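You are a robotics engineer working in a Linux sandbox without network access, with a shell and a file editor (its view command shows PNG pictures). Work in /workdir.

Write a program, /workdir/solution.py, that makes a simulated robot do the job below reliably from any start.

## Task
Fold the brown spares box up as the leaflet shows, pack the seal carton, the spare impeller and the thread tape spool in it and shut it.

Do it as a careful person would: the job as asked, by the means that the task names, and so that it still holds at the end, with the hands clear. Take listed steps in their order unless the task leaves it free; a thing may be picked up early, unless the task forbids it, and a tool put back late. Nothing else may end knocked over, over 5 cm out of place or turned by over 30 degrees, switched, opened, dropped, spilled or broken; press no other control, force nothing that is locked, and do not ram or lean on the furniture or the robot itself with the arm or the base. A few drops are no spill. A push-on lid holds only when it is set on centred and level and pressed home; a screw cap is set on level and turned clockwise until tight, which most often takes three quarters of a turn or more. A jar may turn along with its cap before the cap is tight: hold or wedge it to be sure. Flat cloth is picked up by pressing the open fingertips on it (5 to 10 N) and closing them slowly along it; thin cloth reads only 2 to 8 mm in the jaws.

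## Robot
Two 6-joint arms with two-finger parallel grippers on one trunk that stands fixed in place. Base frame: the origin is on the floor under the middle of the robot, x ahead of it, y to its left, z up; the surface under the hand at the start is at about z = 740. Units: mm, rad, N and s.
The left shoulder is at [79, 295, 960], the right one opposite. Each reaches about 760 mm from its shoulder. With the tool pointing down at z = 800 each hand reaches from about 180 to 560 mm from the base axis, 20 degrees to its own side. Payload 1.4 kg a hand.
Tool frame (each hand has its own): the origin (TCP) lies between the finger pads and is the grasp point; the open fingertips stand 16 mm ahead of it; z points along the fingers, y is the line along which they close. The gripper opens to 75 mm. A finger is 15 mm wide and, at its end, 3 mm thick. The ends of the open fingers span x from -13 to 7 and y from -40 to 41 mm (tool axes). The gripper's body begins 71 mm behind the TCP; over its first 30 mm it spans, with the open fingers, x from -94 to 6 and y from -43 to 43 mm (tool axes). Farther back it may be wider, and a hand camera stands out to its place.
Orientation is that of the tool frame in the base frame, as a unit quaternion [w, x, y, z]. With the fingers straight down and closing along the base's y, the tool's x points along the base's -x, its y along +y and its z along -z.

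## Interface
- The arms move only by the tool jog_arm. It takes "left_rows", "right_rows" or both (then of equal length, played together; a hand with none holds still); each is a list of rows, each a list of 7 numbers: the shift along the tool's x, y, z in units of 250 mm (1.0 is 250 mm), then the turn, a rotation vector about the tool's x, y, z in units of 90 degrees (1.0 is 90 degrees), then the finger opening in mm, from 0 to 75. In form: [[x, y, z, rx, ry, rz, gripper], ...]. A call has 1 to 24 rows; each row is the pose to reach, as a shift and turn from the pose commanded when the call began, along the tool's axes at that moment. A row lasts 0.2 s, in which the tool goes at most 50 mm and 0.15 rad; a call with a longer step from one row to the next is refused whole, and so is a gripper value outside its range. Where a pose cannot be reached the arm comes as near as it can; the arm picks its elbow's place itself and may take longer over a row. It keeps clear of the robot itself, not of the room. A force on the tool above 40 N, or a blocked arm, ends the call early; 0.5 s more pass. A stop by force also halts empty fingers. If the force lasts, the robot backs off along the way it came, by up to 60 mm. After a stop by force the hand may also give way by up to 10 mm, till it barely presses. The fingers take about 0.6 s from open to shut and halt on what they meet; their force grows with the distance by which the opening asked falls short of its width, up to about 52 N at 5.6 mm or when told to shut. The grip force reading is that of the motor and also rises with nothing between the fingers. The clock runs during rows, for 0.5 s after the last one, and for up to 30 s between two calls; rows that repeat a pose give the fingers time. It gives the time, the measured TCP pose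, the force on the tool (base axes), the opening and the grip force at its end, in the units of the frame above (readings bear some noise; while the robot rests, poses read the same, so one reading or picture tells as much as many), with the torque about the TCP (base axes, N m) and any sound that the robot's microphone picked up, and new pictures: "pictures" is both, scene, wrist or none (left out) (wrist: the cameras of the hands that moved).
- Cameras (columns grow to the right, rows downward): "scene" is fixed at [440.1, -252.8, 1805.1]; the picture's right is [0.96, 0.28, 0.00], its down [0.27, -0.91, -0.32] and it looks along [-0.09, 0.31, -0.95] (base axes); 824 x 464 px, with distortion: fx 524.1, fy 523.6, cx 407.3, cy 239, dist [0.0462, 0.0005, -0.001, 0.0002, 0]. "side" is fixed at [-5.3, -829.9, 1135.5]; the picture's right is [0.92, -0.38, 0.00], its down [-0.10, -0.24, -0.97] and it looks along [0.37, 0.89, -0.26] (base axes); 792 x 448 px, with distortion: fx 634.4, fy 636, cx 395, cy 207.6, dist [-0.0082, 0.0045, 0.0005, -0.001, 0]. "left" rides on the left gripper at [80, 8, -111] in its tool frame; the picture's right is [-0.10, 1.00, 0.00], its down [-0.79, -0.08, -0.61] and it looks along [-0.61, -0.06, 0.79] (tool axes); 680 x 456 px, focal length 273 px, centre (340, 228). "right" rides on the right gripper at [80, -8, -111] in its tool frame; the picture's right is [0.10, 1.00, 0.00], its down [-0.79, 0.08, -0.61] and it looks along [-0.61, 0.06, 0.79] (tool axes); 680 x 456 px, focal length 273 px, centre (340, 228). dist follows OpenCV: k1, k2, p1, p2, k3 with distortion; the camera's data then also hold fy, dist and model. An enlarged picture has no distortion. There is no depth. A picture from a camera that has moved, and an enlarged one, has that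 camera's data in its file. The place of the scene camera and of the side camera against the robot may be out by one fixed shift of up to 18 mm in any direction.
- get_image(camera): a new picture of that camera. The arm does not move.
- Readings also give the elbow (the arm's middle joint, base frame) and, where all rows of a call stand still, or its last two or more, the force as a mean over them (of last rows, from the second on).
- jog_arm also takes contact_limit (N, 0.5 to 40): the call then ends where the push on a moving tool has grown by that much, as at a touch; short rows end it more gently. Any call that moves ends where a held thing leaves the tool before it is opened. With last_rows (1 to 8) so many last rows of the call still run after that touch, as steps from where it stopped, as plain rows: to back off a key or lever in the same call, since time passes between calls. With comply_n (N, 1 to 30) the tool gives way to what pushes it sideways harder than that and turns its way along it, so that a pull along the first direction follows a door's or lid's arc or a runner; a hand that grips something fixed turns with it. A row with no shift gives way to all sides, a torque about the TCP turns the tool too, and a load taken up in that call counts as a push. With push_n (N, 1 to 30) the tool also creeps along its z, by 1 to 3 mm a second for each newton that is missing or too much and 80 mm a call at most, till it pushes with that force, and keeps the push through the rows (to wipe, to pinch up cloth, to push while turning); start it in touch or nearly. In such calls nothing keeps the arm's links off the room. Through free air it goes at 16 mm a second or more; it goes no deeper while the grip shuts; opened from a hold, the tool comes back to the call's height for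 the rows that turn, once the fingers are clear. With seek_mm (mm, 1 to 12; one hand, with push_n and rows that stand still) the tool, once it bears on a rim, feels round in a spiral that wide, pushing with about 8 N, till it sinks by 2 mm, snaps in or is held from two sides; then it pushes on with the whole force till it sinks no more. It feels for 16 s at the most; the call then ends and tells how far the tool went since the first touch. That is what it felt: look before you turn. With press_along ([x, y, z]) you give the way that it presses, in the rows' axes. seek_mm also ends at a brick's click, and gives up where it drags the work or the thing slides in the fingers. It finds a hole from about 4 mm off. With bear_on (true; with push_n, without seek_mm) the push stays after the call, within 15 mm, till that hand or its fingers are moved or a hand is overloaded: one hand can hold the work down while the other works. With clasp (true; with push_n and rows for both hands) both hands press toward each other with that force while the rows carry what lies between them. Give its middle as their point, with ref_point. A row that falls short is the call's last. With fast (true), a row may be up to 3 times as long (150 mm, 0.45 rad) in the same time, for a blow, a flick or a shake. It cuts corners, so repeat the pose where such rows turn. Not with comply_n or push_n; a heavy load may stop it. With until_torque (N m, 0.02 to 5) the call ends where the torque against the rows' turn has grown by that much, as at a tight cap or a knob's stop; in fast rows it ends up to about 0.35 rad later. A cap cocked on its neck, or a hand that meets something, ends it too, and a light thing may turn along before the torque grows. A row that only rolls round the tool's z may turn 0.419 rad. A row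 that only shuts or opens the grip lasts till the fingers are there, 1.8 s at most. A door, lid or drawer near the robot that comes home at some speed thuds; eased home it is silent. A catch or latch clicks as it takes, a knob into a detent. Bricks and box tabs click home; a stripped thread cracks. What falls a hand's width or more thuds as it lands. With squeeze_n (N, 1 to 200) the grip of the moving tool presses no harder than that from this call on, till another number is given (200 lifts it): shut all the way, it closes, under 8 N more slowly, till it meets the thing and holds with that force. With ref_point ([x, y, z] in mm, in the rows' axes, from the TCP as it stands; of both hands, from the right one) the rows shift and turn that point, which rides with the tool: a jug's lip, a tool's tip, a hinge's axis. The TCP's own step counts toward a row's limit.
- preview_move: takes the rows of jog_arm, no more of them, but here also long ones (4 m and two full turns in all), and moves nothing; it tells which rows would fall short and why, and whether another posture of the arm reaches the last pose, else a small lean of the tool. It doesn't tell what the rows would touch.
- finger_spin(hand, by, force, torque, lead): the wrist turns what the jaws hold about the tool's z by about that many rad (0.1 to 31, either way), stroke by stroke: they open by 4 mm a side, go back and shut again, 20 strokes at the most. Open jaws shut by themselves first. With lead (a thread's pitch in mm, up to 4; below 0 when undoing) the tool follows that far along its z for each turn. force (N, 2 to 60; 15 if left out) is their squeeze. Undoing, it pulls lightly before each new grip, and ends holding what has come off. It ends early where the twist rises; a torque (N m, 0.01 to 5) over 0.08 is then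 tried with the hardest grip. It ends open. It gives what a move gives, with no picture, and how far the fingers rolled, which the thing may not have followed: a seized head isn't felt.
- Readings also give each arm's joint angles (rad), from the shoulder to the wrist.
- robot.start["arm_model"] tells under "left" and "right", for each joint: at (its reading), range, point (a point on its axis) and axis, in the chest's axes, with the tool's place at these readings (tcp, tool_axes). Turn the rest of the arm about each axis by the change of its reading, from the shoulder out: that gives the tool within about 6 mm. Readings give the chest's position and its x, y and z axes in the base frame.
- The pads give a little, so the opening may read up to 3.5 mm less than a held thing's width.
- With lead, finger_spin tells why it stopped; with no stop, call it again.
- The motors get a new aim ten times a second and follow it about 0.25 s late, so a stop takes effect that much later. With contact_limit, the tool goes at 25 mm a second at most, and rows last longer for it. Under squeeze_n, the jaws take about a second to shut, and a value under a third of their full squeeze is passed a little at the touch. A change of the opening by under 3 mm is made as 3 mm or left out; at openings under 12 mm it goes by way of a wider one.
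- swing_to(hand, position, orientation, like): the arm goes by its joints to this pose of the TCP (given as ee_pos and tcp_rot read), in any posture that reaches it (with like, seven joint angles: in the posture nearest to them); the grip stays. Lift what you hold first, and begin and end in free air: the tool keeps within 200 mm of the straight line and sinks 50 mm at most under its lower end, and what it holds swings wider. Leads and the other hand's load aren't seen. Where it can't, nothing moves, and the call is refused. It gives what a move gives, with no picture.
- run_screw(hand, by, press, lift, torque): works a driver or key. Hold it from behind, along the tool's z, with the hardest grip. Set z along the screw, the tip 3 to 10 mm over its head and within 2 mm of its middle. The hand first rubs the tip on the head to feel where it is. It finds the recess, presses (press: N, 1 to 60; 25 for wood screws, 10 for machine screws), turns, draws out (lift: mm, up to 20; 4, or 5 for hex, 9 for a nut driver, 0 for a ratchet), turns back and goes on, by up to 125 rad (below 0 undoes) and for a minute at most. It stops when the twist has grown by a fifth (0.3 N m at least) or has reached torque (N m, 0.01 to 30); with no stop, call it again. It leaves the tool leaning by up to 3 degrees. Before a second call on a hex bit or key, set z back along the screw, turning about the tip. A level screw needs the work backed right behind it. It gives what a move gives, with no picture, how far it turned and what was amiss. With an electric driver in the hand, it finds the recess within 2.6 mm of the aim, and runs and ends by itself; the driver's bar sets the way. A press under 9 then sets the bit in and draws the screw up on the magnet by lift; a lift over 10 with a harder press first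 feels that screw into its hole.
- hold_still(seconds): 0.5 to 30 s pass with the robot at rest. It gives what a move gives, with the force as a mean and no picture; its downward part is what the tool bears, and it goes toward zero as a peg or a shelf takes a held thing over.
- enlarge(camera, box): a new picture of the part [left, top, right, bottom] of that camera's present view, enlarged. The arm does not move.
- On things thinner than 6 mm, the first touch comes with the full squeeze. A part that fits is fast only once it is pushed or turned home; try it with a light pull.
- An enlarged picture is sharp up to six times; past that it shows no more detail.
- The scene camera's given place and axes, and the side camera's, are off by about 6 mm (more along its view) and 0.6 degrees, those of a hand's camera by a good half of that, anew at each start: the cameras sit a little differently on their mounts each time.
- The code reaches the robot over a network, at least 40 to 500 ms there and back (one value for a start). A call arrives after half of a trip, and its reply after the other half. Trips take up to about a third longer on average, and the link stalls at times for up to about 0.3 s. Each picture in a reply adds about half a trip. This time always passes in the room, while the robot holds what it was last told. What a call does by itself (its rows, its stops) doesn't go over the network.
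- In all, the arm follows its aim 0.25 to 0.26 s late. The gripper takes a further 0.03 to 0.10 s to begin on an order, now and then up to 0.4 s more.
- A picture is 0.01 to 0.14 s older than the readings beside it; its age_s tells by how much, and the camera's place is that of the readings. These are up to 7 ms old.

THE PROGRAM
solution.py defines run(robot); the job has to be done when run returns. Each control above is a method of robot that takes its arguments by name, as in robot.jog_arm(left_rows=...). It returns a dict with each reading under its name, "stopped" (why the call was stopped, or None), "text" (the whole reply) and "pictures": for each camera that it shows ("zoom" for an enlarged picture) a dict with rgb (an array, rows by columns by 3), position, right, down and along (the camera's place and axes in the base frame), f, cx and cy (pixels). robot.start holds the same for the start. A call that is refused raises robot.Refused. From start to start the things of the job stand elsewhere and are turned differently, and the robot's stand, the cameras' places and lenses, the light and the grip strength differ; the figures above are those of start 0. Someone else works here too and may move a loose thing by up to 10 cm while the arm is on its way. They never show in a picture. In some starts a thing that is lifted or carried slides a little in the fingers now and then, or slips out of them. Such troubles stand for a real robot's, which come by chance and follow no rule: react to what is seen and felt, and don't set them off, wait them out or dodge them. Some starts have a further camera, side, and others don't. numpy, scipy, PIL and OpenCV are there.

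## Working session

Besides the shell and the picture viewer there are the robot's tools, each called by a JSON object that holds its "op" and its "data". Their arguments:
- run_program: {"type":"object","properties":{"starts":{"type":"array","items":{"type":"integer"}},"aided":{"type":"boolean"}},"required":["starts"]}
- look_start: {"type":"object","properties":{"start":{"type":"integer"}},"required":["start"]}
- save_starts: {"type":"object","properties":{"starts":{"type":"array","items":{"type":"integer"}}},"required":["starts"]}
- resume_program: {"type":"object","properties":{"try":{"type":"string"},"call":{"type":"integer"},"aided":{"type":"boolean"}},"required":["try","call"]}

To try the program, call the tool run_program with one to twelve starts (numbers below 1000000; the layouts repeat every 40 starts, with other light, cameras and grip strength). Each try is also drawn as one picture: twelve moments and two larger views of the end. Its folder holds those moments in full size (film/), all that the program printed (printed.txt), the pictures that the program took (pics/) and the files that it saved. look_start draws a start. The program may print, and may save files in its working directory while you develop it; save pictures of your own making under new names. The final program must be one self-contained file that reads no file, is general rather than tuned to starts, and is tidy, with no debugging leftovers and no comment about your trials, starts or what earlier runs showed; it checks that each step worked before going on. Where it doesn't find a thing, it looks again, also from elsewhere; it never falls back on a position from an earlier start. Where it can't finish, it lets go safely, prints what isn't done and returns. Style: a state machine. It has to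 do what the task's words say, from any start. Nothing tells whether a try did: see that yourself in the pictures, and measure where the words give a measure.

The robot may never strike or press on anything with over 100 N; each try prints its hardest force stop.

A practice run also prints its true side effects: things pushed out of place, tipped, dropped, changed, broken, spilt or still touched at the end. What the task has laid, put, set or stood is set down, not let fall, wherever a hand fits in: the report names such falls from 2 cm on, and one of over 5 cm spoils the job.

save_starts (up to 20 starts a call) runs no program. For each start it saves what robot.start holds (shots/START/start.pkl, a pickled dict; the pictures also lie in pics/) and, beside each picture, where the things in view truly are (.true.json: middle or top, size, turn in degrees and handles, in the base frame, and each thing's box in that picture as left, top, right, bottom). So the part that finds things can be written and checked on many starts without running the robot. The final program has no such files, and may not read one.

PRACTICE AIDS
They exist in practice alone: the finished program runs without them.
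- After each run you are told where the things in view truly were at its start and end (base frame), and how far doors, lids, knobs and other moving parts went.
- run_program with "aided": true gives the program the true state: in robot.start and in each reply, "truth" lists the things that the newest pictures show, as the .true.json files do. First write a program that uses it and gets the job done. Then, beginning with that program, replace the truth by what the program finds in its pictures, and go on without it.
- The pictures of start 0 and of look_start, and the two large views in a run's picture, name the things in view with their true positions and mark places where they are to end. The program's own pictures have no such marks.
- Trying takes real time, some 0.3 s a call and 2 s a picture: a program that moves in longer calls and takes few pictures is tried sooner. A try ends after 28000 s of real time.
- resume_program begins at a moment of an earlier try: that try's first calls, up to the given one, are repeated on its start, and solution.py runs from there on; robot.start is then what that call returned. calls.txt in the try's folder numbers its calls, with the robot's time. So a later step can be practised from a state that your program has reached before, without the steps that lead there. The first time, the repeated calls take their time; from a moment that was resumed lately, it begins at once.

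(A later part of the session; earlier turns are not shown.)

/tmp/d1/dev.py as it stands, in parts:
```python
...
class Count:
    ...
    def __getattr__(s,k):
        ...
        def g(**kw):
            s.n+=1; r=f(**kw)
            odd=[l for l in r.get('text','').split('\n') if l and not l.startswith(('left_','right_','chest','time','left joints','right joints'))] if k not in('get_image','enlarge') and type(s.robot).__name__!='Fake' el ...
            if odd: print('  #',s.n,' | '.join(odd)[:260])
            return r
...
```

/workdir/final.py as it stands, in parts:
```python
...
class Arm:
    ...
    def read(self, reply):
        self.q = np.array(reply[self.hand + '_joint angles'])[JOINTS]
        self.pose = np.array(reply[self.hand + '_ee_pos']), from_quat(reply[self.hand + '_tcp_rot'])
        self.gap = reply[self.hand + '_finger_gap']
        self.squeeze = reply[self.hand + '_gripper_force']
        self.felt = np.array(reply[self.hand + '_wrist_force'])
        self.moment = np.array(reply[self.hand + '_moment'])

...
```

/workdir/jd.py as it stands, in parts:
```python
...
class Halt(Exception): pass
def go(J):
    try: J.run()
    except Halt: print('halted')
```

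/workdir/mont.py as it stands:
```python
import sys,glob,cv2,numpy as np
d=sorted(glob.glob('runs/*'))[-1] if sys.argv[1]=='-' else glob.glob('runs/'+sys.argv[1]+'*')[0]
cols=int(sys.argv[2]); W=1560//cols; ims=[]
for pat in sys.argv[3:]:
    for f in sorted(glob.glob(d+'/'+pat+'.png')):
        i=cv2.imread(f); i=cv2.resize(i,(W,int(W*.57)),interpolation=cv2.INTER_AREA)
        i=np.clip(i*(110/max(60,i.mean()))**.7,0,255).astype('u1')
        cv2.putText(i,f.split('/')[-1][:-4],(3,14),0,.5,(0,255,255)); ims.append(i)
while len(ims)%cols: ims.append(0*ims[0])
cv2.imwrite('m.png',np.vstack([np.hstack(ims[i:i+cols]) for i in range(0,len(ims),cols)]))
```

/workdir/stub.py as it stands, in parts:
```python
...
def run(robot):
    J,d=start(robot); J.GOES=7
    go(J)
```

```bash
cd /workdir; python - <<'E'
s=open('dev.py').read()
s=s.replace("('left_','right_','chest','time','left joints','right joints')","('left_','right_','chest','time','left joints','right joints','stops so far')")
open('dev.py','w').write(s)
s=open('jd.py').read()
s=s.replace('''def go(J):
    try: J.run()
    except Halt: print('halted')''','''def go(J):
    if type(J.rig.robot.robot).__name__=='Fake':
        try: J.run()
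        except Halt: print('halted')
        return
    import contextlib,traceback
    with open('log.txt','w',buffering=1) as f,contextlib.redirect_stdout(f):
        try: J.run()
        except Halt: print('halted')
        except Exception: print('CRASH',traceback.format_exc())
    L=open('log.txt').read().split('\\n')
    print('\\n'.join(l[:110] for l in L if l.startswith(('While','Not done','The box is','CRASH')))[-700:])''')
open('jd.py','w').write(s)
E
for s in 1 2 3; do grep -v -E "^  # [0-9]+ stops so far: [0-9]+(, the hardest at [0-9]+ N)?$" runs/080_start$s/printed.txt | sed -E 's/stops so far: [0-9]+(, the hardest at [0-9]+ N)? \| //; s/; the commanded pose is now the measured one//' > runs/080_start$s/log.txt; done; cut -c1-230 runs/080_start1/log.txt | head -120
```

```text
== SURVEY call 0 t=0 box (0,0,0)
== SIDES call 14 t=41 box (464,72,3)
plan left ('L', 1, 35, 0, 104) None
pinched -3.0 2 [64.2, 58.5, 45.3] {'L': 6.0} [457, 70] 2.0
 seen {'L': '7+-1.6'} fit 1.00 {} [458, 70] 2.0
pinched -2.5 3 [64.5, 51.7, 50.4, 49.3] {'L': 50.2} [459, 69] 2.0
 seen {'L': '23+-1.4'} fit 0.98 {'L': 22.3} [460, 69] 2.0
 held 18.19 {'L': 98.7, 'R': 1.2} [468, 73] 4.0 [-73.9  -1.2  44.1] F[-0.9  0.6  3.8] g3.5/6.8
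 seen {'L': '59+-1.4'} fit 1.00 {'L': 56.5} [469, 71] 3.0
== SIDES call 77 t=211 box (473,73,3)
slide left ('L', 1, 0) [440.  80.] 22.9
 seen {} fit 0.95 {} [435, 78] 23.0
plan left ('L', 1, 35, 0, 149) None
 held 20 {'L': 145.2, 'LB': -20.5, 'LF': -20.2} [442, 80] 22.0 [-46.3  -3.6  27.6] F[-0.1 -1.3  7.6] g2.2/52.5
 seen {'L': '89+-1.1'} fit 0.92 {'L': 86.5, 'LB': -8.6, 'LF': -8.5} [440, 73] 23.0
== SIDES call 109 t=282 box (445,75,23)
slide left ('L', 1, 0) [380.  80.] 42.7
 seen {} fit 0.99 {} [379, 81] 42.0
plan left ('R', -1, 12, 0, 149) None
pinched -3.0 2 [48.4, 48.2, 48.2, 48.2] {'R': 48.2} [378, 80] 42.0
 seen {'R': '21+-1.7'} fit 1.00 {'R': 19.6} [378, 80] 42.0
 held 15.73 {'R': 148.2, 'RB': -27.8, 'RF': -27.8} [384, 76] 42.0 [49.8 -6.3 27.5] F[-1.9  1.5  7.3] g2.0/51.6
 seen {'R': '90+-0.8'} fit 0.97 {'R': 88.2, 'RB': -13.2, 'RF': -13.1} [385, 81] 42.0
== SIDES call 166 t=391 box (392,86,42)
== BACK_EARS call 166 t=391 box (392,86,42)
plan left ('RB', 1, -12) ('I', -150, 60, -15)
 turned {'R': 86.7, 'RB': 141.6} [383, 79] 43.0 [61.3 31.5 40.3] F[1.  0.8 0.3] g2.2/51.9 hold 10.4
 seen {'RB': '88+-3.0', 'R': '87+-0.6'} fit 1.00 {'R': 85.4, 'RB': 84.3} [383, 79] 43.0
== BACK_EARS call 187 t=455 box (390,77,42)
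slide left ('L', 1, 0) [420. 100.] 372.44
 seen {} fit 0.98 {} [411, 100] 14.0
plan left ('LB', -1, 0) ('I', -150, 300, 20)
 turned {'LB': 147.7} [411, 100] 14.0 [-68.2  29.5  39.1] F[ 0.5 -0.4 -1.2] g2.2/52.1 hold 11.7
 seen {'LB': '88+-3.0', 'L': '86+-1.1'} fit 0.99 {'LB': 88.2} [411, 100] 14.0
== BACK_EARS call 220 t=548 box (420,98,13)
== FRONT_EARS call 220 t=548 box (420,98,13)
plan left ('I', 1, 25, 0) None
  # 238 stopped in row 4 (left hand): the arm was blocked (hand on something outside)
While turning the front ears in: a move was stopped: stopped in row 4 (left hand): the arm was blocked (hand on something outside).
== RECOVER call 238 t=589 box (419,97,13)
== FRONT_EARS call 251 t=625 box (419,94,13)
plan right ('I', 1, 25, 0) None
pinched -2.5 3 [49.5, 48.8, 47.3, 46.9] {'T': 6.1, 'I': 58.0} [412, 95] 14.0
 seen {'I': '30+-2.3'} fit 0.99 {'T': -0.3, 'I': 31.6} [412, 97] 14.0
== FRONT_EARS call 273 t=666 box (419,95,12)
plan right ('LF', 1, 0) ('lid', 150, 180, 0)
 turned {'L': 88.3, 'LF': 147.1, 'B': 1.1} [412, 97] 14.0 tilt 1 743.0 [-69.8 -30.3  38.4] F[ 1.8  0.2 -0.2] g2.2/51.7 hold 11.4
 seen {'LF': '88+-3.0', 'L': '87+-3.0'} fit 0.99 {'L': 87.2, 'LF': 87.9, 'B': -0.0} [412, 97] 14.0
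== FRONT_EARS call 294 t=730 box (417,94,12)
slide left ('L', 1, 0) [380.  60.] 352.45
 seen {} fit 0.99 {} [375, 63] -6.0
plan right ('RF', -1, -12) ('lid', 150, 210, 0)
 turned {'R': 86.7, 'RF': 147.5} [376, 63] -6.0 [ 65.3 -27.1  40.4] F[-0.6 -0.6  0.9] g2.0/51.5 hold 11.3
 seen {'RF': '88+-3.0', 'R': '89+-0.9'} fit 1.00 {'RF': 87.9} [376, 63] -6.0
== FRONT_EARS call 326 t=816 box (382,59,-7)
== FRONT_WALL call 326 t=816 box (382,59,-7)
plan right ('F', 1, 10, 0) ('lid', 150, 180, 0)
  (look043 right 0.00)
While rolling the front wall over the ears: the box does not look as expected.
== RECOVER call 341 t=862 box (382,58,-7)
  (look045 left 0.79)
  (look046 right 0.81)
== FRONT_WALL call 355 t=903 box (381,57,-7)
plan right ('F', 1, 10, 0) ('lid', 150, 210, 0)
  (look049 right 0.89)
 seen {'F': '41+-1.3', 'I': '28+-2.7'} fit 0.89 {'F': 35.0, 'T': 1.4, 'I': 42.7} [376, 63] -6.0
  (look050 right 0.87)
 deep [ 0.4 -3.3  0.8] {'F': 37.3, 'T': -1.3, 'I': 33.3} [376, 63] -6.0 [   0.4 -111.6   40.4] F[ 0.1 -0.4  0. ] g2.2/52.1 hold 11.8
 top {'F': 13.3, 'T': 38.6, 'I': 70.6} [375, 63] -6.0 [  -0.2 -120.4   20.3] F[-1.4 -1.1  3.4] g2.2/51.8 hold 11.8
 seen {'F': '27+-1.6', 'T': '45+-5.5', 'I': '16+-6.0'} fit 0.91 {'F': 26.8, 'T': 20.5, 'I': 42.9} [375, 63] -6.0
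 up [ 1.4 -7.4 -3.8] {'B': 7.5, 'F': 59.0} [375, 64] -6.0 tilt 8 750.0 [  1.4 -46.7  69.3] F[-1.1 -6.8  1.3] g74.8/1.8 hold 11.4
 roll [ -0.6 -11.2  11.7] {'LF': 87.0, 'B': -0.0, 'F': 64.8, 'T': 21.5, 'I': 94.5, 'RF': 87.0} [375, 64] -6.0 [ -0.6 -62.2  21.8] F[-0.5 -1.1 12.3] g51.5/51.2 hold 10.6
 clamp {'F': 62.0} [375, 64] -6.0 [  0.9 -65.1  21.6] F[-0.5  0.1  5. ] g51.5/51.6 hold 12.2
 drag 12 -32.0 {'L': 90.1, 'LF': 88.1, 'T': 24.6, 'RF': 88.2} [375, 64] -6.0 [ -7.4 -65.    8.3] F[-4.1 -0.7 26.3] g51.0/8.6 hold 11.1
 drag 18 -32.0 {'LF': 92.1, 'T': 22.5, 'I': 97.3, 'RF': 92.1} [375, 64] -6.0 [ -8.  -65.6   8.3] F[-3.5 -0.4 26.2] g50.6/16.5 hold 13.0
  (look053 right 0.00)
 seen {'F': '34+-1.5', 'T': '47+-5.4', 'I': '26+-5.1'} fit 0.96 {'LF': 87.5, 'F': 35.1, 'T': 16.1, 'I': 57.2, 'RF': 87.6} [376, 64] -6.0
== FRONT_WALL call 429 t=1058 box (380,57,-7)
plan right ('F', 1, 10, 0) ('lid', 150, 210, 0)
 up [ 1.6 -0.9  1.8] {'LF': 88.4, 'B': 4.8, 'F': 79.4, 'RF': 88.8} [376, 64] -6.0 tilt 5 747.0 [  1.6 -40.2  74.9] F[-0.3 -4.4  1.3] g75.0/0.0 hold 12.6
 roll [1.5 3.2 0.3] {'L': 87.1, 'LF': 89.5, 'B': -0.0, 'F': 88.9, 'T': 28.9, 'I': 117.3, 'R': 88.6} [376, 64] -6.0 [  1.5 -47.8  10.3] F[0.4 0.1 3.6] g35.6/1.7 hold 11.6
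  # 453 stopped in row 11 (right hand): the held thing left the tool
  # 454 stopped in row 1 (right hand): the held thing left the tool
 clamp {'F': 90.4, 'T': 56.4, 'I': 120.6, 'RF': 90.0} [375, 63] -6.0 tilt 1 742.0 [  1.2 -61.2   4.6] F[ 1.5  2.3 -1.1] g11.0/2.9 hold 10.7
 drag 12 -32.0 {'L': 88.0, 'T': 60.8, 'I': 118.7} [375, 63] -6.0 [  1.7 -60.    9.3] F[ 0.1  1.5 24.6] g8.8/23.9 hold 11.0
 drag 18 -32.0 {} [375, 63] -6.0 [  1.  -60.8   7.4] F[-0.   2.  24.8] g8.8/15.5 hold 12.4
  (look056 right 0.69)
 seen {'F': '50+-1.2', 'T': '54+-5.3', 'I': '52+-5.2'} fit 0.99 {'LF': 87.8, 'F': 52.1, 'T': 34.3, 'I': 70.9} [375, 63] -6.0
== FRONT_WALL call 483 t=1167 box (379,57,-7)
plan right ('F', 1, 10, 0) ('lid', 150, 210, 0)
 up [1.1 2.9 3.6] {'L': 87.1, 'LF': 90.3, 'B': 2.1, 'F': 90.4} [375, 63] -6.0 tilt 2 744.0 [  1.1 -36.3  76.8] F[-1.9 -4.4  0.6] g75.0/0.1 hold 10.8
 roll [-1.2  0.9 -3.6] {'B': -0.0, 'F': 87.9, 'T': 44.7, 'I': 103.5} [375, 63] -6.0 [ -1.2 -50.1   6.4] F[-1.   2.5  1.8] g35.6/1.1 hold 11.6
  # 510 stopped in row 11 (right hand): the held thing left the tool
 clamp {'F': 90.4, 'T': 57.1, 'I': 120.1} [375, 63] -6.0 tilt 1 742.0 [ -0.6 -61.3   5.3] F[ 1.3  2.1 -1.3] g11.0/2.6 hold 12.6
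 drag 12 -32.0 {'L': 88.0, 'T': 60.6, 'I': 119.0} [375, 63] -6.0 [ -0.6 -60.8   8.3] F[-0.8  0.8 26.7] g8.6/31.7 hold 12.2
 drag 18 -32.0 {} [375, 63] -6.0 [ -0.3 -60.7   9.7] F[-0.2  1.1 26.2] g8.6/34.7 hold 11.9
  (look059 right 0.69)
 seen {'F': '50+-1.1', 'T': '54+-5.3', 'I': '53+-5.1'} fit 0.99 {'LF': 87.8, 'F': 52.1, 'T': 34.3, 'I': 70.9} [375, 63] -6.0
== FRONT_WALL call 539 t=1271 box (380,57,-7)
plan right ('F', 1, 10, 0) ('lid', 150, 210, 0)
 up [0.4 2.5 3.9] {'L': 87.1, 'LF': 90.2, 'B': 2.2, 'F': 90.4} [375, 63] -6.0 tilt 2 744.0 [  0.4 -36.7  77.1] F[-1.9 -4.2  0.8] g75.0/0.1 hold 11.0
 roll [ 0.   0.4 -5.1] {'B': -0.0, 'F': 88.0, 'T': 44.3, 'I': 105.0} [375, 63] -6.0 [  0.  -50.6   5. ] F[0.2 1.5 2. ] g36.3/0.2 hold 10.8
  # 565 stopped in row 11 (right hand): the held thing left the tool
 clamp {'B': 1.2, 'F': 90.4, 'T': 57.3, 'I': 120.1} [375, 63] -6.0 tilt 1 743.0 [ -1.  -60.8   5.4] F[ 1.9  2.9 -1.2] g11.0/2.4 hold 14.4
 drag 12 -32.0 {'L': 88.0, 'B': -0.1, 'T': 60.4, 'I': 119.1} [375, 63] -6.0 [ -0.4 -60.3   7.8] F[ 0.5  2.2 26. ] g8.6/31.6 hold 12.4
 drag 18 -32.0 {} [375, 63] -6.0 [ -0.6 -60.7   8.4] F[ 0.2  1.8 26.2] g8.6/27.8 hold 12.1
  (look062 right 0.73)
 seen {'F': '50+-1.2', 'T': '54+-5.2', 'I': '52+-5.2'} fit 1.00 {'LF': 87.8, 'F': 52.1, 'T': 34.2, 'I': 71.0} [375, 63] -6.0
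== FRONT_WALL call 594 t=1374 box (379,56,-7)
plan right ('F', 1, 10, 0) ('lid', 150, 210, 0)
 up [-0.3  1.8  3.4] {'L': 87.1, 'LF': 89.8, 'B': 2.1, 'F': 90.3} [375, 63] -6.0 tilt 2 744.0 [ -0.3 -37.4  76.5] F[-1.4 -3.7  0.9] g75.0/0.6 hold 10.7
 roll [ 0.6  0.8 -2. ] {'L': 88.3, 'LB': 87.3, 'B': -0.0, 'F': 87.7, 'T': 44.7, 'I': 104.1} [375, 64] -6.0 [  0.6 -50.2   8. ] F[0.3 0.4 1.3] g35.4/0.7 hold 12.3
 clamp {'B': 1.2, 'F': 90.4, 'T': 57.1, 'I': 120.3} [375, 64] -6.0 tilt 1 743.0 [ -0.2 -61.4   5. ] F[ 1.4  0.6 -0.5] g11.0/4.1 hold 11.5
 drag 12 -32.0 {'B': -0.0, 'T': 60.9, 'I': 118.7} [375, 64] -6.0 [ -1.  -61.2   7.2] F[-1.  -0.  24.6] g9.0/10.0 hold 10.1
 drag 18 -32.0 {} [374, 63] -6.0 [ -0.7 -61.6   8.6] F[-0.4  0.3 25.6] g8.6/29.0 hold 11.5
  (look065 right 0.00)
 seen {'F': '50+-1.2', 'T': '55+-5.3', 'I': '52+-5.2'} fit 1.00 {'LF': 87.8, 'F': 52.1, 'T': 34.3, 'I': 71.1} [374, 63] -6.0
== FRONT_WALL call 646 t=1473 box (379,56,-8)
plan right ('F', 1, 10, 0) ('lid', 150, 210, 0)
  settle [ 0.8 -1.4 -0.7] -> [ 0.8 -1.4 -0.7] 0 calls; trim [0. 0. 0. 0. 0. 0.]
```

```bash
cd /workdir; cut -c1-200 runs/080_start2/log.txt | grep -v -E "^==|look[0-9]" | head -150
```

```text
plan left ('L', 1, 35, 0, 149) None
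pinched -3.0 2 [52.6, 50.8, 50.4, 47.9] {'L': 46.8} [474, 76] 24.0
 seen {'L': '19+-1.5'} fit 1.00 {'L': 18.9} [474, 76] 25.0
 held 14.29 {'L': 144.4, 'LB': -18.3, 'LF': -18.0, 'R': 1.1} [476, 84] 25.0 [-51.5   3.5  22.2] F[-3.7  1.3  5.5] g2.9/9.7
 seen {'L': '88+-1.0'} fit 1.00 {'L': 85.9, 'LB': -6.7, 'LF': -6.5} [476, 80] 25.0
slide left ('L', 1, 0) [400.  80.] 44.89
 seen {} fit 0.99 {} [404, 78] 44.0
plan left ('R', -1, 12, 0, 149) None
pinched -3.0 2 [47.9, 46.4] {'R': 0.0} [403, 78] 44.0
 seen {'R': '18+-4.3'} fit 0.85 {} [400, 75] 43.0
  settle [-1.6 -0.3 -2.7] -> [-0.3 -1.3 -2.8] 6 calls; trim [ 0.3 -2.2  4.5 -5.5  0.   0. ]
 seen {'R': '1+-1.9'} fit 1.00 {} [398, 74] 43.0
pinched -2.5 3 [47.9, 46.4] {} [397, 73] 43.0
 seen {'R': '18+-4.4'} fit 0.85 {} [395, 71] 43.0
  settle [ 2.6 -2.   1.8] -> [-3.1 -0.2 -1.7] 6 calls; trim [-0.5 -1.2  6.4 -0.5 -1.2  0. ]
 seen {'R': '0+-1.8'} fit 0.99 {} [395, 71] 43.0
pinched -3.0 2 [47.5, 46.1] {} [394, 70] 43.0
 seen {'R': '17+-4.5'} fit 0.85 {'L': 85.0} [390, 67] 42.0
 seen {'R': '1+-1.8'} fit 0.99 {} [389, 67] 42.0
plan left ('R', -1, 12, 0, 149) None
  # 185 stopped in row 6 (left hand): the force on the tool passed its limit at 40 N (the readings are from after the stop)
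While standing the sides up: a move was stopped: stopped in row 6 (left hand): the force on the tool passed its limit at 40 N (the readings are from after the stop).
plan left ('R', -1, 25, 0, 149) None
pinched -3.0 2 [48.6, 45.0] {} [386, 64] 42.0
 seen {'R': '1+-2.0'} fit 0.98 {} [384, 62] 42.0
pinched -2.5 3 [47.5, 45.7] {} [383, 62] 42.0
 seen {'R': '1+-1.9'} fit 0.99 {} [381, 59] 42.0
pinched -2.5 3 [47.5, 46.1] {} [380, 59] 42.0
 seen {'R': '1+-1.9'} fit 1.00 {} [378, 56] 41.0
pinched -2.5 3 [47.5, 46.1] {} [377, 56] 42.0
 seen {'R': '2+-2.0'} fit 1.00 {} [375, 53] 41.0
pinched -2.5 3 [49.0, 45.4] {} [375, 53] 42.0
 seen {'R': '2+-2.3'} fit 0.99 {} [372, 50] 41.0
While standing the sides up: the edge of panel R does not come up.
plan left ('R', -1, 12, 0, 149) None
pinched -2.5 3 [48.6, 48.6, 48.6, 48.6] {'R': 47.0} [371, 49] 41.0
 seen {'R': '19+-1.7'} fit 0.99 {'R': 18.9} [369, 48] 41.0
 held 14.59 {'R': 148.0, 'RB': -27.8, 'RF': -27.8} [363, 43] 40.0 [46.4 -1.9 26.4] F[-1.6  1.9  8.5] g2.2/52.7
 seen {'R': '89+-0.8'} fit 0.96 {'R': 87.7, 'RB': -13.2, 'RF': -13.2} [368, 47] 41.0
plan left ('RB', 1, -12) ('I', -150, 90, 0)
 turned {'F': -1.3, 'R': 82.1, 'RB': 134.0} [362, 36] 46.0 [50.1 34.4 38.9] F[-0.7 -0.3  1.5] g2.5/53.4 hold 11.6
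 seen {'RB': '88+-3.0', 'R': '82+-0.6'} fit 1.00 {'F': 0.1, 'R': 80.6, 'RB': 79.5} [363, 37] 46.0
slide left ('L', 1, 0) [400.  80.] 395.44
 seen {} fit 0.98 {} [406, 75] 36.0
slide left ('L', 1, 0) [400. 120.] 375.29
 seen {} fit 0.97 {'L': 85.9} [408, 115] 16.0
plan left ('LB', -1, 0) ('I', -150, 300, 20)
 turned {'LB': 147.8, 'F': -1.2} [408, 115] 15.0 [-65.4  27.5  39.1] F[ 0.7 -1.   0.6] g2.2/52.8 hold 11.3
 seen {'LB': '88+-3.0', 'L': '86+-1.2'} fit 1.00 {'LB': 88.0} [408, 115] 15.0
plan left ('I', 1, 25, 0) None
pinched -2.5 3 [46.4, 44.6] {'F': -0.0} [408, 116] 15.0
 seen {'I': '3+-3.0'} fit 1.00 {} [408, 120] 16.0
pinched -2.5 3 [45.4, 43.2] {} [407, 122] 16.0
 seen {'I': '5+-3.1'} fit 1.00 {} [407, 126] 16.0
pinched -2.5 4 [46.4, 44.6] {} [407, 125] 16.0
 seen {'I': '7+-3.3'} fit 0.98 {} [406, 135] 16.0
pinched -2.5 3 [46.1, 43.2] {} [405, 137] 15.0
 seen {'I': '6+-2.9'} fit 1.00 {} [405, 141] 16.0
pinched -2.5 3 [45.7, 43.9] {} [404, 143] 15.0
 seen {'I': '7+-2.9'} fit 1.00 {} [404, 147] 16.0
While turning the front ears in: the edge of panel I does not come up.
plan left ('I', 1, 12, 0) None
pinched -3.5 2 [46.1, 46.1, 46.1, 46.1] {'T': 7.3, 'I': 41.7} [404, 146] 16.0
 seen {'I': '22+-2.8'} fit 1.00 {'T': -1.0, 'I': 18.2} [404, 148] 16.0
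plan right ('LF', 1, -12) ('lid', 150, 180, 0)
 turned {'L': 86.9, 'LF': 148.1, 'B': -1.6, 'lid': 1.1} [404, 148] 16.0 [-66.6 -26.6  36.7] F[ 1.4  1.6 -1. ] g2.2/53.0 hold 10.4
 seen {'LF': '88+-3.0', 'L': '87+-3.0'} fit 1.00 {'LF': 88.3} [404, 148] 16.0
slide left ('L', 1, 0) [360.  80.] 355.35
 seen {} fit 0.99 {'B': -0.3} [365, 79] -4.0
plan right ('RF', -1, -12) ('lid', 150, 210, 0)
 turned {'lid': 0.0, 'R': 86.9, 'RB': 78.6, 'RF': 147.4} [365, 79] -4.0 [ 64.7 -30.1  38.4] F[-1.6 -1.5 -0.7] g2.2/53.3 hold 10.3
 seen {'RF': '88+-3.0', 'R': '89+-0.9'} fit 1.00 {'RF': 87.9} [365, 79] -4.0
slide left ('L', 1, 0) [420. 100.] 25.52
 seen {} fit 1.00 {} [428, 102] 26.0
slide left ('L', 1, 0) [440.  40.] 25.04
 seen {} fit 1.00 {} [445, 42] 26.0
plan right ('F', 1, 10, 0) ('lid', 150, 180, 0)
 seen {'F': '49+-0.9', 'I': '23+-1.7'} fit 0.98 {'F': 50.0, 'T': 1.4, 'I': 22.5} [445, 42] 26.0
 deep [-0.2  1.6 -1.8] {'F': 52.4, 'T': 14.0, 'I': 7.1} [445, 42] 26.0 [  -0.2 -101.    43.5] F[-0.2 -0.8  4. ] g2.5/52.8 hold 9.3
 top {'F': 23.0, 'T': 90.5, 'I': 8.7} [445, 42] 26.0 [  -0.6 -117.4   25.7] F[0.2 0.8 6.8] g2.5/52.7 hold 10.6
 seen {'F': '36+-1.2', 'T': '47+-5.4', 'I': '20+-4.7'} fit 0.97 {'F': 34.8, 'T': 52.6, 'I': 15.2} [445, 42] 26.0
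 up [-2.2  2.5 -1.7] {'LF': 89.9, 'B': 2.6, 'F': 88.9, 'RF': 89.7} [445, 42] 26.0 tilt 3 745.0 [ -2.2 -36.8  71.4] F[ 3.2 -2.8 -0.4] g74.9/0.1 hold 10.9
 roll [-2.1  2.8  0.6] {'L': 90.1, 'B': -0.0, 'T': 97.4, 'I': 52.6, 'R': 90.0} [445, 42] 26.0 [ -2.1 -48.2  10.7] F[-1.4  1.5  2.4] g35.6/1.5 hold 11.2
  # 654 stopped in row 12 (right hand): the held thing left the tool
 clamp {'F': 89.9, 'T': 69.4, 'I': 109.3} [445, 43] 26.0 [ -1.7 -61.3   9.7] F[0.4 1.1 0.5] g11.9/0.0 hold 12.9
  # 661 heard: click, click | stops so far: 1, the hardest at 40 N
 drag 12 -16.0 {'L': 89.1, 'T': 80.2, 'I': 100.2} [445, 43] 26.0 [  0.9 -60.1  13.5] F[ 1.2 -0.  10.1] g9.4/8.1 hold 12.5
 seen {'F': '88+-0.9', 'T': '81+-1.1', 'I': '98+-1.1'} fit 0.94 {'I': 99.1} [445, 43] 26.0
plan left ('flap', -1, 0, 0, 124) None
pinched -3.5 2 [46.8, 43.6, 43.6, 42.5] {'LB': 87.1, 'flap': 50.0} [444, 42] 26.0
 seen {'flap': '25+-1.6'} fit 0.99 {'flap': 23.4} [445, 39] 26.0
 held 16.32 {'flap': 122.3} [447, 33] 26.0 [  0.5 221.5  29.1] F[-0.2 -0.4  6.9] g2.5/11.3
 seen {'flap': '74+-0.7'} fit 1.00 {'flap': 72.0} [446, 39] 26.0
slide left ('L', 1, 0) [420.  40.] 25.34
 seen {} fit 0.89 {} [428, 40] 25.0
plan left ('RW', -1, 12, 0, 149) None
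pinched -2.5 4 [39.2, 39.2, 39.2, 39.2] {'RW': 49.0} [427, 39] 26.0
 seen {'RW': '19+-1.2'} fit 0.99 {'RW': 20.1} [426, 38] 26.0
  settle [-0.2 -0.9 -2.3] -> [-1.  -0.1 -1.5] 6 calls; trim [-0.8  0.8 -0.6 -0.7 -1.9  0. ]
 seen {'RW': '26+-1.8'} fit 0.97 {'RW': 26.3} [405, 27] 29.0
 held 17.11 {'RW': 151.3} [407, 27] 27.0 [ 55.7 193.2  21.1] F[ 0.2 -0.5  7. ] g2.5/21.5
 seen {'RW': '92+-0.7'} fit 0.99 {'RW': 90.4} [412, 32] 29.0
slide left ('L', 1, -15) [520. 100.] 78.43
 seen {} fit 0.97 {} [526, 106] 79.0
plan left ('LW', 1, 0, 0, 149) None
pinched -3.0 3 [43.2, 42.5, 42.5, 42.5] {'LW': 49.4} [528, 107] 79.0
 seen {'LW': '23+-1.5'} fit 0.98 {'LW': 23.2} [529, 108] 78.0
 held 14.7 {'LW': 150.8} [524, 114] 79.0 [-51.4 197.4  18.6] F[2.2 1.5 7. ] g2.5/15.3
 seen {'LW': '90+-0.8'} fit 0.98 {'LW': 89.0} [521, 108] 78.0
slide left ('L', 1, -15) [420. 200.] 388.0
 seen {} fit 0.94 {} [428, 200] 29.0
plan left ('RW', 1, 35) ('wall', -45, -1, 36)
 lifted {'B': 34.0, 'I': 100.8, 'lid': 24.5, 'RB': 83.9} [435, 199] 28.0 tilt 3 746.0 [ 85.9 116.9 122.8] F[-0.3  3.5 -1.3] g2.2/52.9 hold 6.0
 seen {'B': '14+-1.5', 'lid': '8+-2.0'} fit 0.92 {'T': 78.7, 'lid': 10.6, 'RB': 79.5} [434, 199] 29.0
slide left ('L', 1, 0) [420. 200.] 378.06
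 seen {} fit 0.95 {'B': 11.4, 'R': 88.8} [426, 201] 19.0
plan left ('shut', -1, 25, 25) ('wall', -45, -1, 36)
 lid [ 88   0 -35  75] [-0.3 -1.2 -0. ] {'lid': 80.2} [426, 202] 19.0 tilt 1 743.0 [ 24.7  42.6 171.9] F[-1.1  0.7  1. ] g74.9/0.1 hold 4.9
 lid [ 90  12 -40  75] [5.9 7.3 1.2] {'LB': 92.4} [433, 197] 17.0 tilt 1 743.0 [ 30.9  29.1 174.1] F[-0.3  4.4  3.9] g74.9/0.1 hold 6.4
 lid [ 88   0 -35  75] [ 1.4 -3.2  3.9] {'LB': 88.2, 'lid': 74.7} [433, 196] 17.0 [ 26.4  40.6 175.8] F[ 0.6 -0.5  0.2] g74.9/0.1 hold 6.0
 lid (44, 0, -35, 75) [ 4.9 -0.4  6.1] {'I': 101.7, 'lid': 46.5, 'flap': 97.6} [433, 196] 17.0 [ 29.9 148.4 128.6] F[0.2 1.3 2. ] g74.9/0.0 hold 6.2
While raising the back wall: the box does not look as expected.
plan left ('shut', -1, 25, 25) ('wall', -45, -1, 36)
 lid [ 88   0 -35  75] [ 0.9 -3.2  3. ] {'lid': 74.6, 'flap': 77.0} [442, 188] 16.0 [ 25.9  40.6 175. ] F[0.1 0.8 0.1] g74.9/0.1 hold 5.6
 lid [ 90  12 -40  75] [-2.9 -3.8  0.4] {'B': 6.1, 'flap': 72.7} [442, 188] 16.0 [ 22.1  18.  173.3] F[0.1 0.6 0. ] g74.9/0.1 hold 7.1
 lid [ 88   0 -35  75] [-1.5 -4.3  2.6] {} [442, 188] 16.0 [ 23.5  39.6 174.5] F[ 0.5 -0.7 -1. ] g74.9/0.2 hold 6.6
 lid (44, 0, -35, 75) [ 1.  -3.1  4.6] {'lid': 31.0} [442, 188] 16.0 [ 26.  145.6 127.1] F[ 0.5 -0.6  1.3] g74.9/0.1 hold 6.8
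While raising the back wall: the box does not look as expected.
aside right seal carton [ 303. -496.]
 picked seal carton [ 366.8 -157.1] 180 0 true [379.0, -154.0, 752.0] yaw 46.0 tilt 0 inbox [-147.8 -312.9   12. ] {'B': 4.2, 'I': 100.5, 'flap': 71.1} [440, 192] 16.0 [-162.7 -311.9    1.8] F[ 1.1 -0
aside right spare impeller [ 428. -496.]
 picked spare impeller [ 545.7 -187.3] 75 0 true [560.0, -182.0, 752.0] yaw 113.0 tilt 0 inbox [  18.8 -389.2   12. ] {} [440, 192] 16.0 [   3.9 -388.3    6.8] F[0.6 0.7 0.1] g50.8/15.7
aside right thread tape spool [ 528. -471.]
 picked thread tape spool [ 413.3 -350.8] 180 0 true [431.0, -344.0, 749.0] yaw 14.0 tilt 0 inbox [-149.5 -509.8    9. ] {} [440, 192] 16.0 [-170.8 -508.7    1.7] F[-0.2  1.   0.7] g52.2/16.3
While raising the back wall: there is no place at which the hands reach the box.
slide left ('L', 1, 0) [400. 120.] 315.75
 seen {} fit 0.97 {} [403, 126] -43.0
plan left ('LW', -1, -20) ('wall', 45, 1, 36)
 lifted {'B': 36.8, 'LW': 87.7, 'I': 102.1, 'lid': 24.0, 'RB': 84.3} [393, 129] -41.0 tilt 2 746.0 [-91.4 116.4 122.6] F[ 0.4  2.6 -2. ] g2.2/53.3 hold 4.6
 seen {'B': '17+-1.5', 'lid': '13+-1.9'} fit 0.92 {'T': 77.7, 'lid': 17.0, 'RB': 79.4} [396, 129] -42.0
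slide left ('L', 1, 0) [400.  80.] -32.71
 seen {} fit 0.94 {'L': 90.2, 'B': 13.8} [405, 86] -32.0
plan left ('shut', -1, 25, 0) ('wall', 0, -1, -15)
 lid [ 88   0 -35  75] [ 1.2 -2.   0.6] {'lid': 80.0} [406, 86] -32.0 [  1.2  41.9 172.6] F[1.8 1.9 2.3] g74.9/0.1 hold 5.5
 lid [ 90  12 -40  75] [ 0.3 -3.5  1.9] {'lid': 75.4, 'RB': 81.6, 'flap': 81.8} [406, 86] -32.0 [  0.3  18.3 174.8] F[0.6 1.  0.4] g74.9/0.0 hold 4.7
 lid [ 88   0 -35  75] [-1.4 -7.1  3.4] {'RB': 79.5, 'flap': 72.7} [406, 86] -32.0 [ -1.4  36.8 175.3] F[-1.8 -1.4  0.7] g74.9/0.1 hold 6.1
 lid (44, 0, -35, 75) [-0.4 -4.9  3.6] {'lid': 25.7} [406, 86] -32.0 [ -0.4 143.8 126.1] F[ 0.2 -0.3 -0.5] g74.9/0.1 hold 4.5
While raising the back wall: the box does not look as expected.
plan left ('shut', -1, 25, -25) ('wall', -45, -1, -15)
 lid [ 88   0 -35  75] [ 1.2 -3.3  2.3] {'B': 23.0, 'I': 103.0, 'lid': 78.8} [406, 86] -32.0 [-23.8  40.5 174.2] F[2.4 1.8 0.1] g74.9/0.1 hold 6.1
```

```bash
cd /workdir; cut -c1-200 runs/080_start3/log.txt | head -50
```

```text
== SURVEY call 0 t=0 box (0,0,0)
== SIDES call 14 t=39 box (382,244,157)
plan left ('R', -1, -12, 0, 104) None
pinched -3.0 3 [48.3, 48.3, 48.3, 47.8] {'R': 48.3} [379, 244] 158.0
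 seen {'R': '18+-6.9'} fit 0.97 {'R': 19.5} [381, 241] 158.0
 held 13.01 {'R': 102.5} [384, 242] 158.0 tilt 1 743.0 [75.9 -0.2 40.6] F[2.6 0.1 1.6] g1.9/59.8
 seen {'R': '63+-2.9'} fit 1.00 {'R': 58.4} [384, 240] 158.0
== SIDES call 53 t=101 box (378,239,158)
slide left ('R', 1, -15) [340. 220.] 508.0
 seen {} fit 0.94 {} [355, 222] 148.0
plan right ('L', 1, 35, 0, 149) None
  # 69 stopped in row 4 (right hand): the arm was blocked (hand on something outside)
While standing the sides up: a move was stopped: stopped in row 4 (right hand): the arm was blocked (hand on something outside).
== RECOVER call 69 t=131 box (344,225,149)
  (look012 right 0.90)
== SIDES call 82 t=160 box (350,223,149)
slide left ('R', 1, -15) [340. 220.] 148.95
 seen {} fit 0.95 {} [347, 220] 148.0
plan right ('L', 1, 35, 0, 149) None
  # 100 stopped in row 4 (right hand): the arm was blocked (hand on something outside)
While standing the sides up: a move was stopped: stopped in row 4 (right hand): the arm was blocked (hand on something outside).
== RECOVER call 100 t=200 box (342,223,149)
  (look017 left 0.84)
  (look018 right 0.84)
== SIDES call 113 t=230 box (342,222,149)
plan right ('L', 1, 35, 0, 149) None
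  # 118 stopped in row 4 (right hand): the arm was blocked (hand on something outside)
While standing the sides up: a move was stopped: stopped in row 4 (right hand): the arm was blocked (hand on something outside).
== RECOVER call 118 t=242 box (342,223,149)
  (look021 left 0.84)
  (look022 right 0.83)
== SIDES call 131 t=271 box (342,223,149)
plan right ('L', 1, 35, 0, 149) None
  # 136 stopped in row 4 (right hand): the arm was blocked (hand on something outside)
While standing the sides up: a move was stopped: stopped in row 4 (right hand): the arm was blocked (hand on something outside).
== RECOVER call 136 t=282 box (342,223,149)
  (look025 left 0.84)
  (look026 right 0.84)
== SIDES call 149 t=312 box (342,223,149)
slide left ('R', 1, -15) [400. 280.] 489.49
  (look027 left 0.85)
 seen {} fit 0.95 {} [410, 280] 129.0
plan left ('L', 1, 25, 0, 149) None
pinched -2.0 4 [47.2, 46.2] {} [407, 283] 129.0
 seen {'L': '2+-2.5'} fit 0.98 {} [406, 286] 129.0
pinched -2.5 3 [47.0, 45.9] {} [404, 288] 129.0
 seen {'L': '2+-2.3'} fit 0.97 {} [403, 291] 129.0
pinched -2.5 4 [48.6, 48.3, 48.3, 48.3] {'R': 57.4, 'L': 47.3} [403, 291] 129.0
 seen {'L': '19+-1.7'} fit 0.98 {'L': 19.0} [403, 292] 129.0
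 held 14.43 {'L': 148.7, 'LF': -28.8, 'LB': -29.3} [410, 295] 129.0 [-51.9  -6.6  29.9] F[ 0.7 -1.9  7.8] g1.9/59.7
```

```bash
cd /workdir
cat relook.py; ls runs/080_start1/*.pkl runs/080_start2/look*.pkl | xargs -n1 basename | tr '\n' ' '; python relook.py runs/080_start1/look043X.pkl runs/080_start1/look049.pkl runs/080_start1/look050.pkl runs/080_start1/look053X.pkl
```

```text
import sys,glob; from dev import *
ims=[]
for fn in sys.argv[1:]:
    B,v,f=load_look(fn); x=B.x.copy(); g=B.see_box(v); print(fn[-12:],round(f,2),round(g,2),hasattr(v,'fit') and (len(v.fit[2]),round(v.fit[2].mean(),2)),(B.x-x)[42:45]*[1,1,57.3],{k:round(a) for k,a in B.angles().items() if abs(a)>1}); ims.append(cv2.resize(draw(v),(680,456)))
ims=ims[:6]; ims+=[0*ims[0]]*(len(ims)%2); cv2.imwrite('m.png',np.vstack([np.hstack(ims[i:i+2]) for i in range(0,len(ims),2)]))
look043X.pkl look045.pkl look046.pkl look049.pkl look050.pkl look053X.pkl look056.pkl look059.pkl look062.pkl look065X.pkl look068X.pkl s0.pkl s109.pkl s14.pkl s166.pkl s187.pkl s220.pkl s238.pkl s251.pkl s273.pkl s294.pkl s326.pkl s341.pkl s355.pkl s429.pkl s483.pkl s539.pkl s594.pkl s646.pkl s77.pkl look010.pkl look011.pkl look012.pkl look014.pkl look015.pkl look016.pkl look018.pkl look019.pkl look020.pkl look040.pkl look091.pkl look113X.pkl look115X.pkl look116.pkl look119X.pkl look121.pkl look128.pkl look129.pkl look135X.pkl look137.pkl look141X.pkl look143.pkl look144.pkl look043X.pkl 0 0 (105, np.float64(0.4)) [0. 0. 0.] {'R': 89, 'L': 87, 'RB': 82, 'RF': 87, 'LB': 85, 'LF': 88, 'F': 50, 'T': 2, 'I': 22, 'flap': -2}
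/look049.pkl 0.89 0.89 (105, np.float64(0.89)) [-0.7  1.8 -0.3] {'R': 87, 'L': 88, 'RB': 84, 'RF': 86, 'LB': 85, 'LF': 88, 'F': 41, 'T': 2, 'I': 28, 'flap': -2}
/look050.pkl 0.87 0.87 (128, np.float64(0.87)) [ 0.2 -2.8  0.6] {'R': 88, 'L': 88, 'RB': 84, 'RF': 87, 'LB': 85, 'LF': 88, 'F': 38, 'T': 3, 'I': 37, 'B': 1, 'flap': -2}
look053X.pkl 0 0 (76, np.float64(0.63)) [0. 0. 0.] {'R': 89, 'L': 88, 'RB': 84, 'RF': 87, 'LB': 85, 'LF': 88, 'F': 90, 'T': 81, 'I': 98, 'flap': -2}
```

View /workdir/m.png

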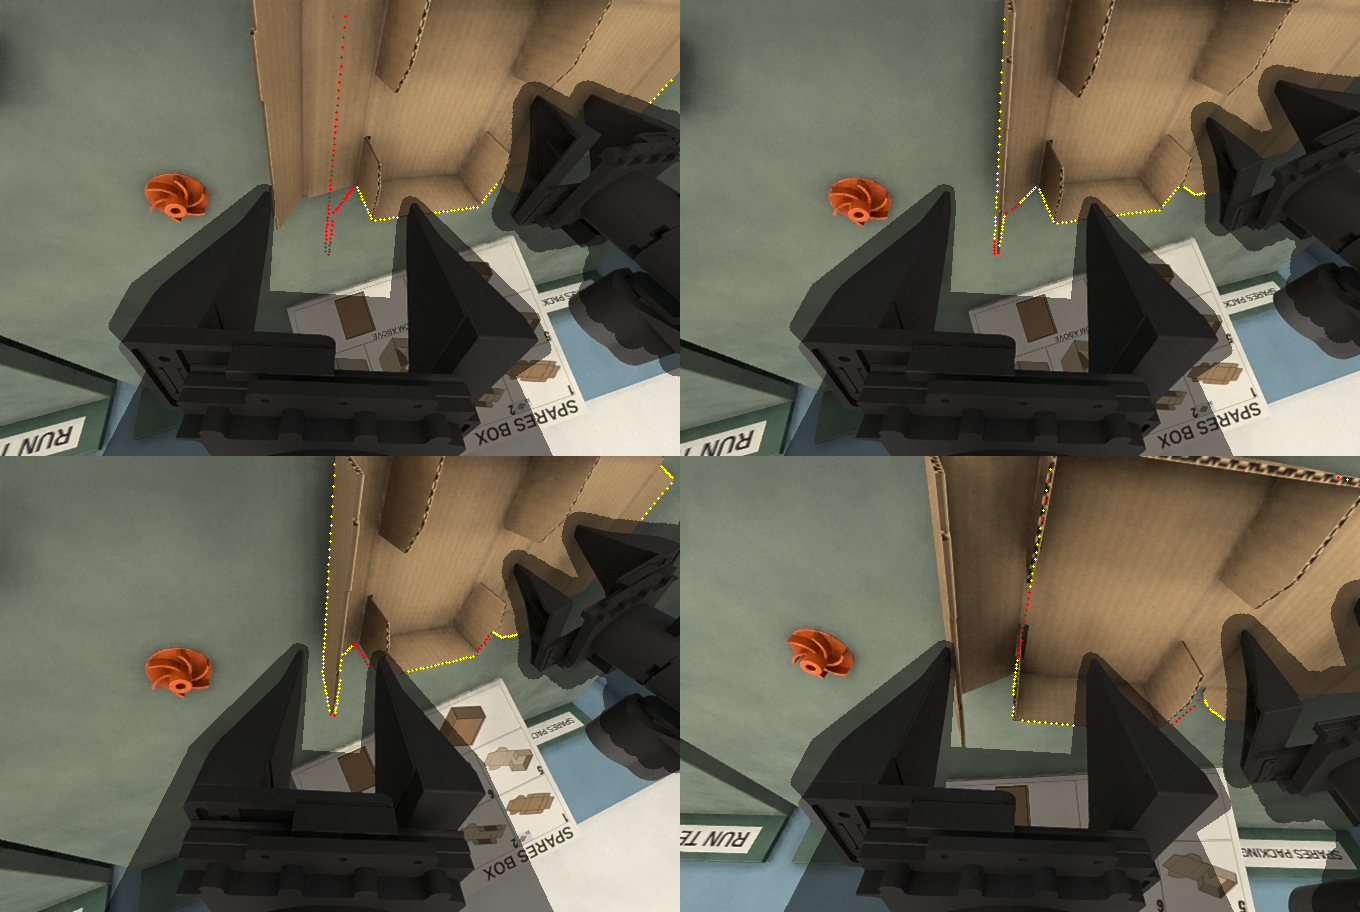

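```bash
cd /workdir; grep -n -E "BACK_EARS call" runs/080_start2/log.txt runs/080_start1/log.txt; ls runs/080_start2/pics | grep png | awk -F_ '$1>280 && $1<350' | tr '\n' ' '; sed -n 310,335p runs/080_start2/calls.txt | cut -c1-100
```

```text
runs/080_start2/log.txt:59:== BACK_EARS call 339 t=528 box (366,51,41)
runs/080_start2/log.txt:63:== BACK_EARS call 360 t=586 box (359,40,45)
runs/080_start2/log.txt:71:== BACK_EARS call 402 t=683 box (403,115,15)
runs/080_start1/log.txt:25:== BACK_EARS call 166 t=391 box (392,86,42)
runs/080_start1/log.txt:29:== BACK_EARS call 187 t=455 box (390,77,42)
runs/080_start1/log.txt:35:== BACK_EARS call 220 t=548 box (420,98,13)
281_scene.png 282_side.png 284_left.png 294_scene.png 295_side.png 298_left.png 299_scene.png 300_side.png 302_left.png 312_scene.png 313_side.png 316_left.png 317_scene.png 318_side.png 322_scene.png 324_left.png 328_right.png 329_scene.png 333_left.png 347_scene.png 348_side.png 310 471.5 s jog_arm
311 472.5 s jog_arm
312 474.7 s jog_arm
313 476.8 s jog_arm
314 478.2 s jog_arm
315 479.6 s jog_arm
316 486.2 s hold_still
317 486.3 s get_image
318 486.5 s get_image
319 488.1 s jog_arm
320 490.4 s jog_arm
321 490.4 s get_image
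322 490.7 s get_image
323 490.9 s get_image
324 493.8 s jog_arm
325 493.9 s get_image
326 496.4 s jog_arm
327 497.6 s jog_arm
328 498.6 s jog_arm
329 501.1 s jog_arm
330 503.7 s jog_arm
331 508.7 s jog_arm
332 521.3 s hold_still
333 521.4 s get_image
334 521.6 s get_image
335 525.7 s jog_arm
```

```bash
cd /workdir; sed -n 338,362p runs/080_start2/calls.txt | cut -c1-60 | tr '\n' ';'; echo; ls runs/080_start2/pics | grep png | awk -F_ '$1>=350 && $1<420' | tr '\n' ' '; cat runs/080_start2/pics/347_scene.json | head -c 600
```

```text
338 528.9 s get_image;339 529.0 s get_image;340 530.0 s get_image;341 535.8 s jog_arm;342 541.3 s jog_arm;343 544.5 s jog_arm;344 544.6 s get_image;345 546.4 s jog_arm;346 547.6 s jog_arm;347 552.3 s jog_arm;348 552.4 s get_image;349 557.3 s jog_arm;350 562.8 s jog_arm;351 564.6 s jog_arm;352 577.2 s hold_still;353 577.3 s get_image;354 577.4 s get_image;355 580.7 s jog_arm;356 583.8 s jog_arm;357 583.9 s get_image;358 584.2 s get_image;359 584.3 s get_image;360 586.1 s jog_arm;361 586.6 s get_image;362 594.0 s jog_arm;
351_left.png 352_scene.png 353_side.png 355_left.png 364_scene.png 365_side.png 368_left.png 369_scene.png 370_side.png 371_scene.png 375_right.png 379_left.png 385_scene.png 386_side.png 389_left.png 390_scene.png 391_side.png 393_scene.png 397_left.png 401_left.png 402_scene.png 403_side.png 404_scene.png 406_left.png 410_left.png 411_scene.png 412_side.png 413_scene.png 417_right.png {"position": [511.4, 86.0, 1762.4], "right": [-0.6526, 0.7577, 0.0], "down": [0.7529, 0.6485, -0.1119], "along": [-0.0848, -0.0731, -0.9937], "f": 458.9, "cx": 407.3, "cy": 239.0, "fy": 458.5, "dist": [0.0462, 0.0005, -0.001, 0.0002, 0], "model": "radial", "age_s": 0.018}
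```

```bash
cd /workdir; python mont.py 080_start2 2 'pics/379_left' 'pics/385_scene' 'pics/386_side' 'pics/389_left'
```

```text
(no output)
```

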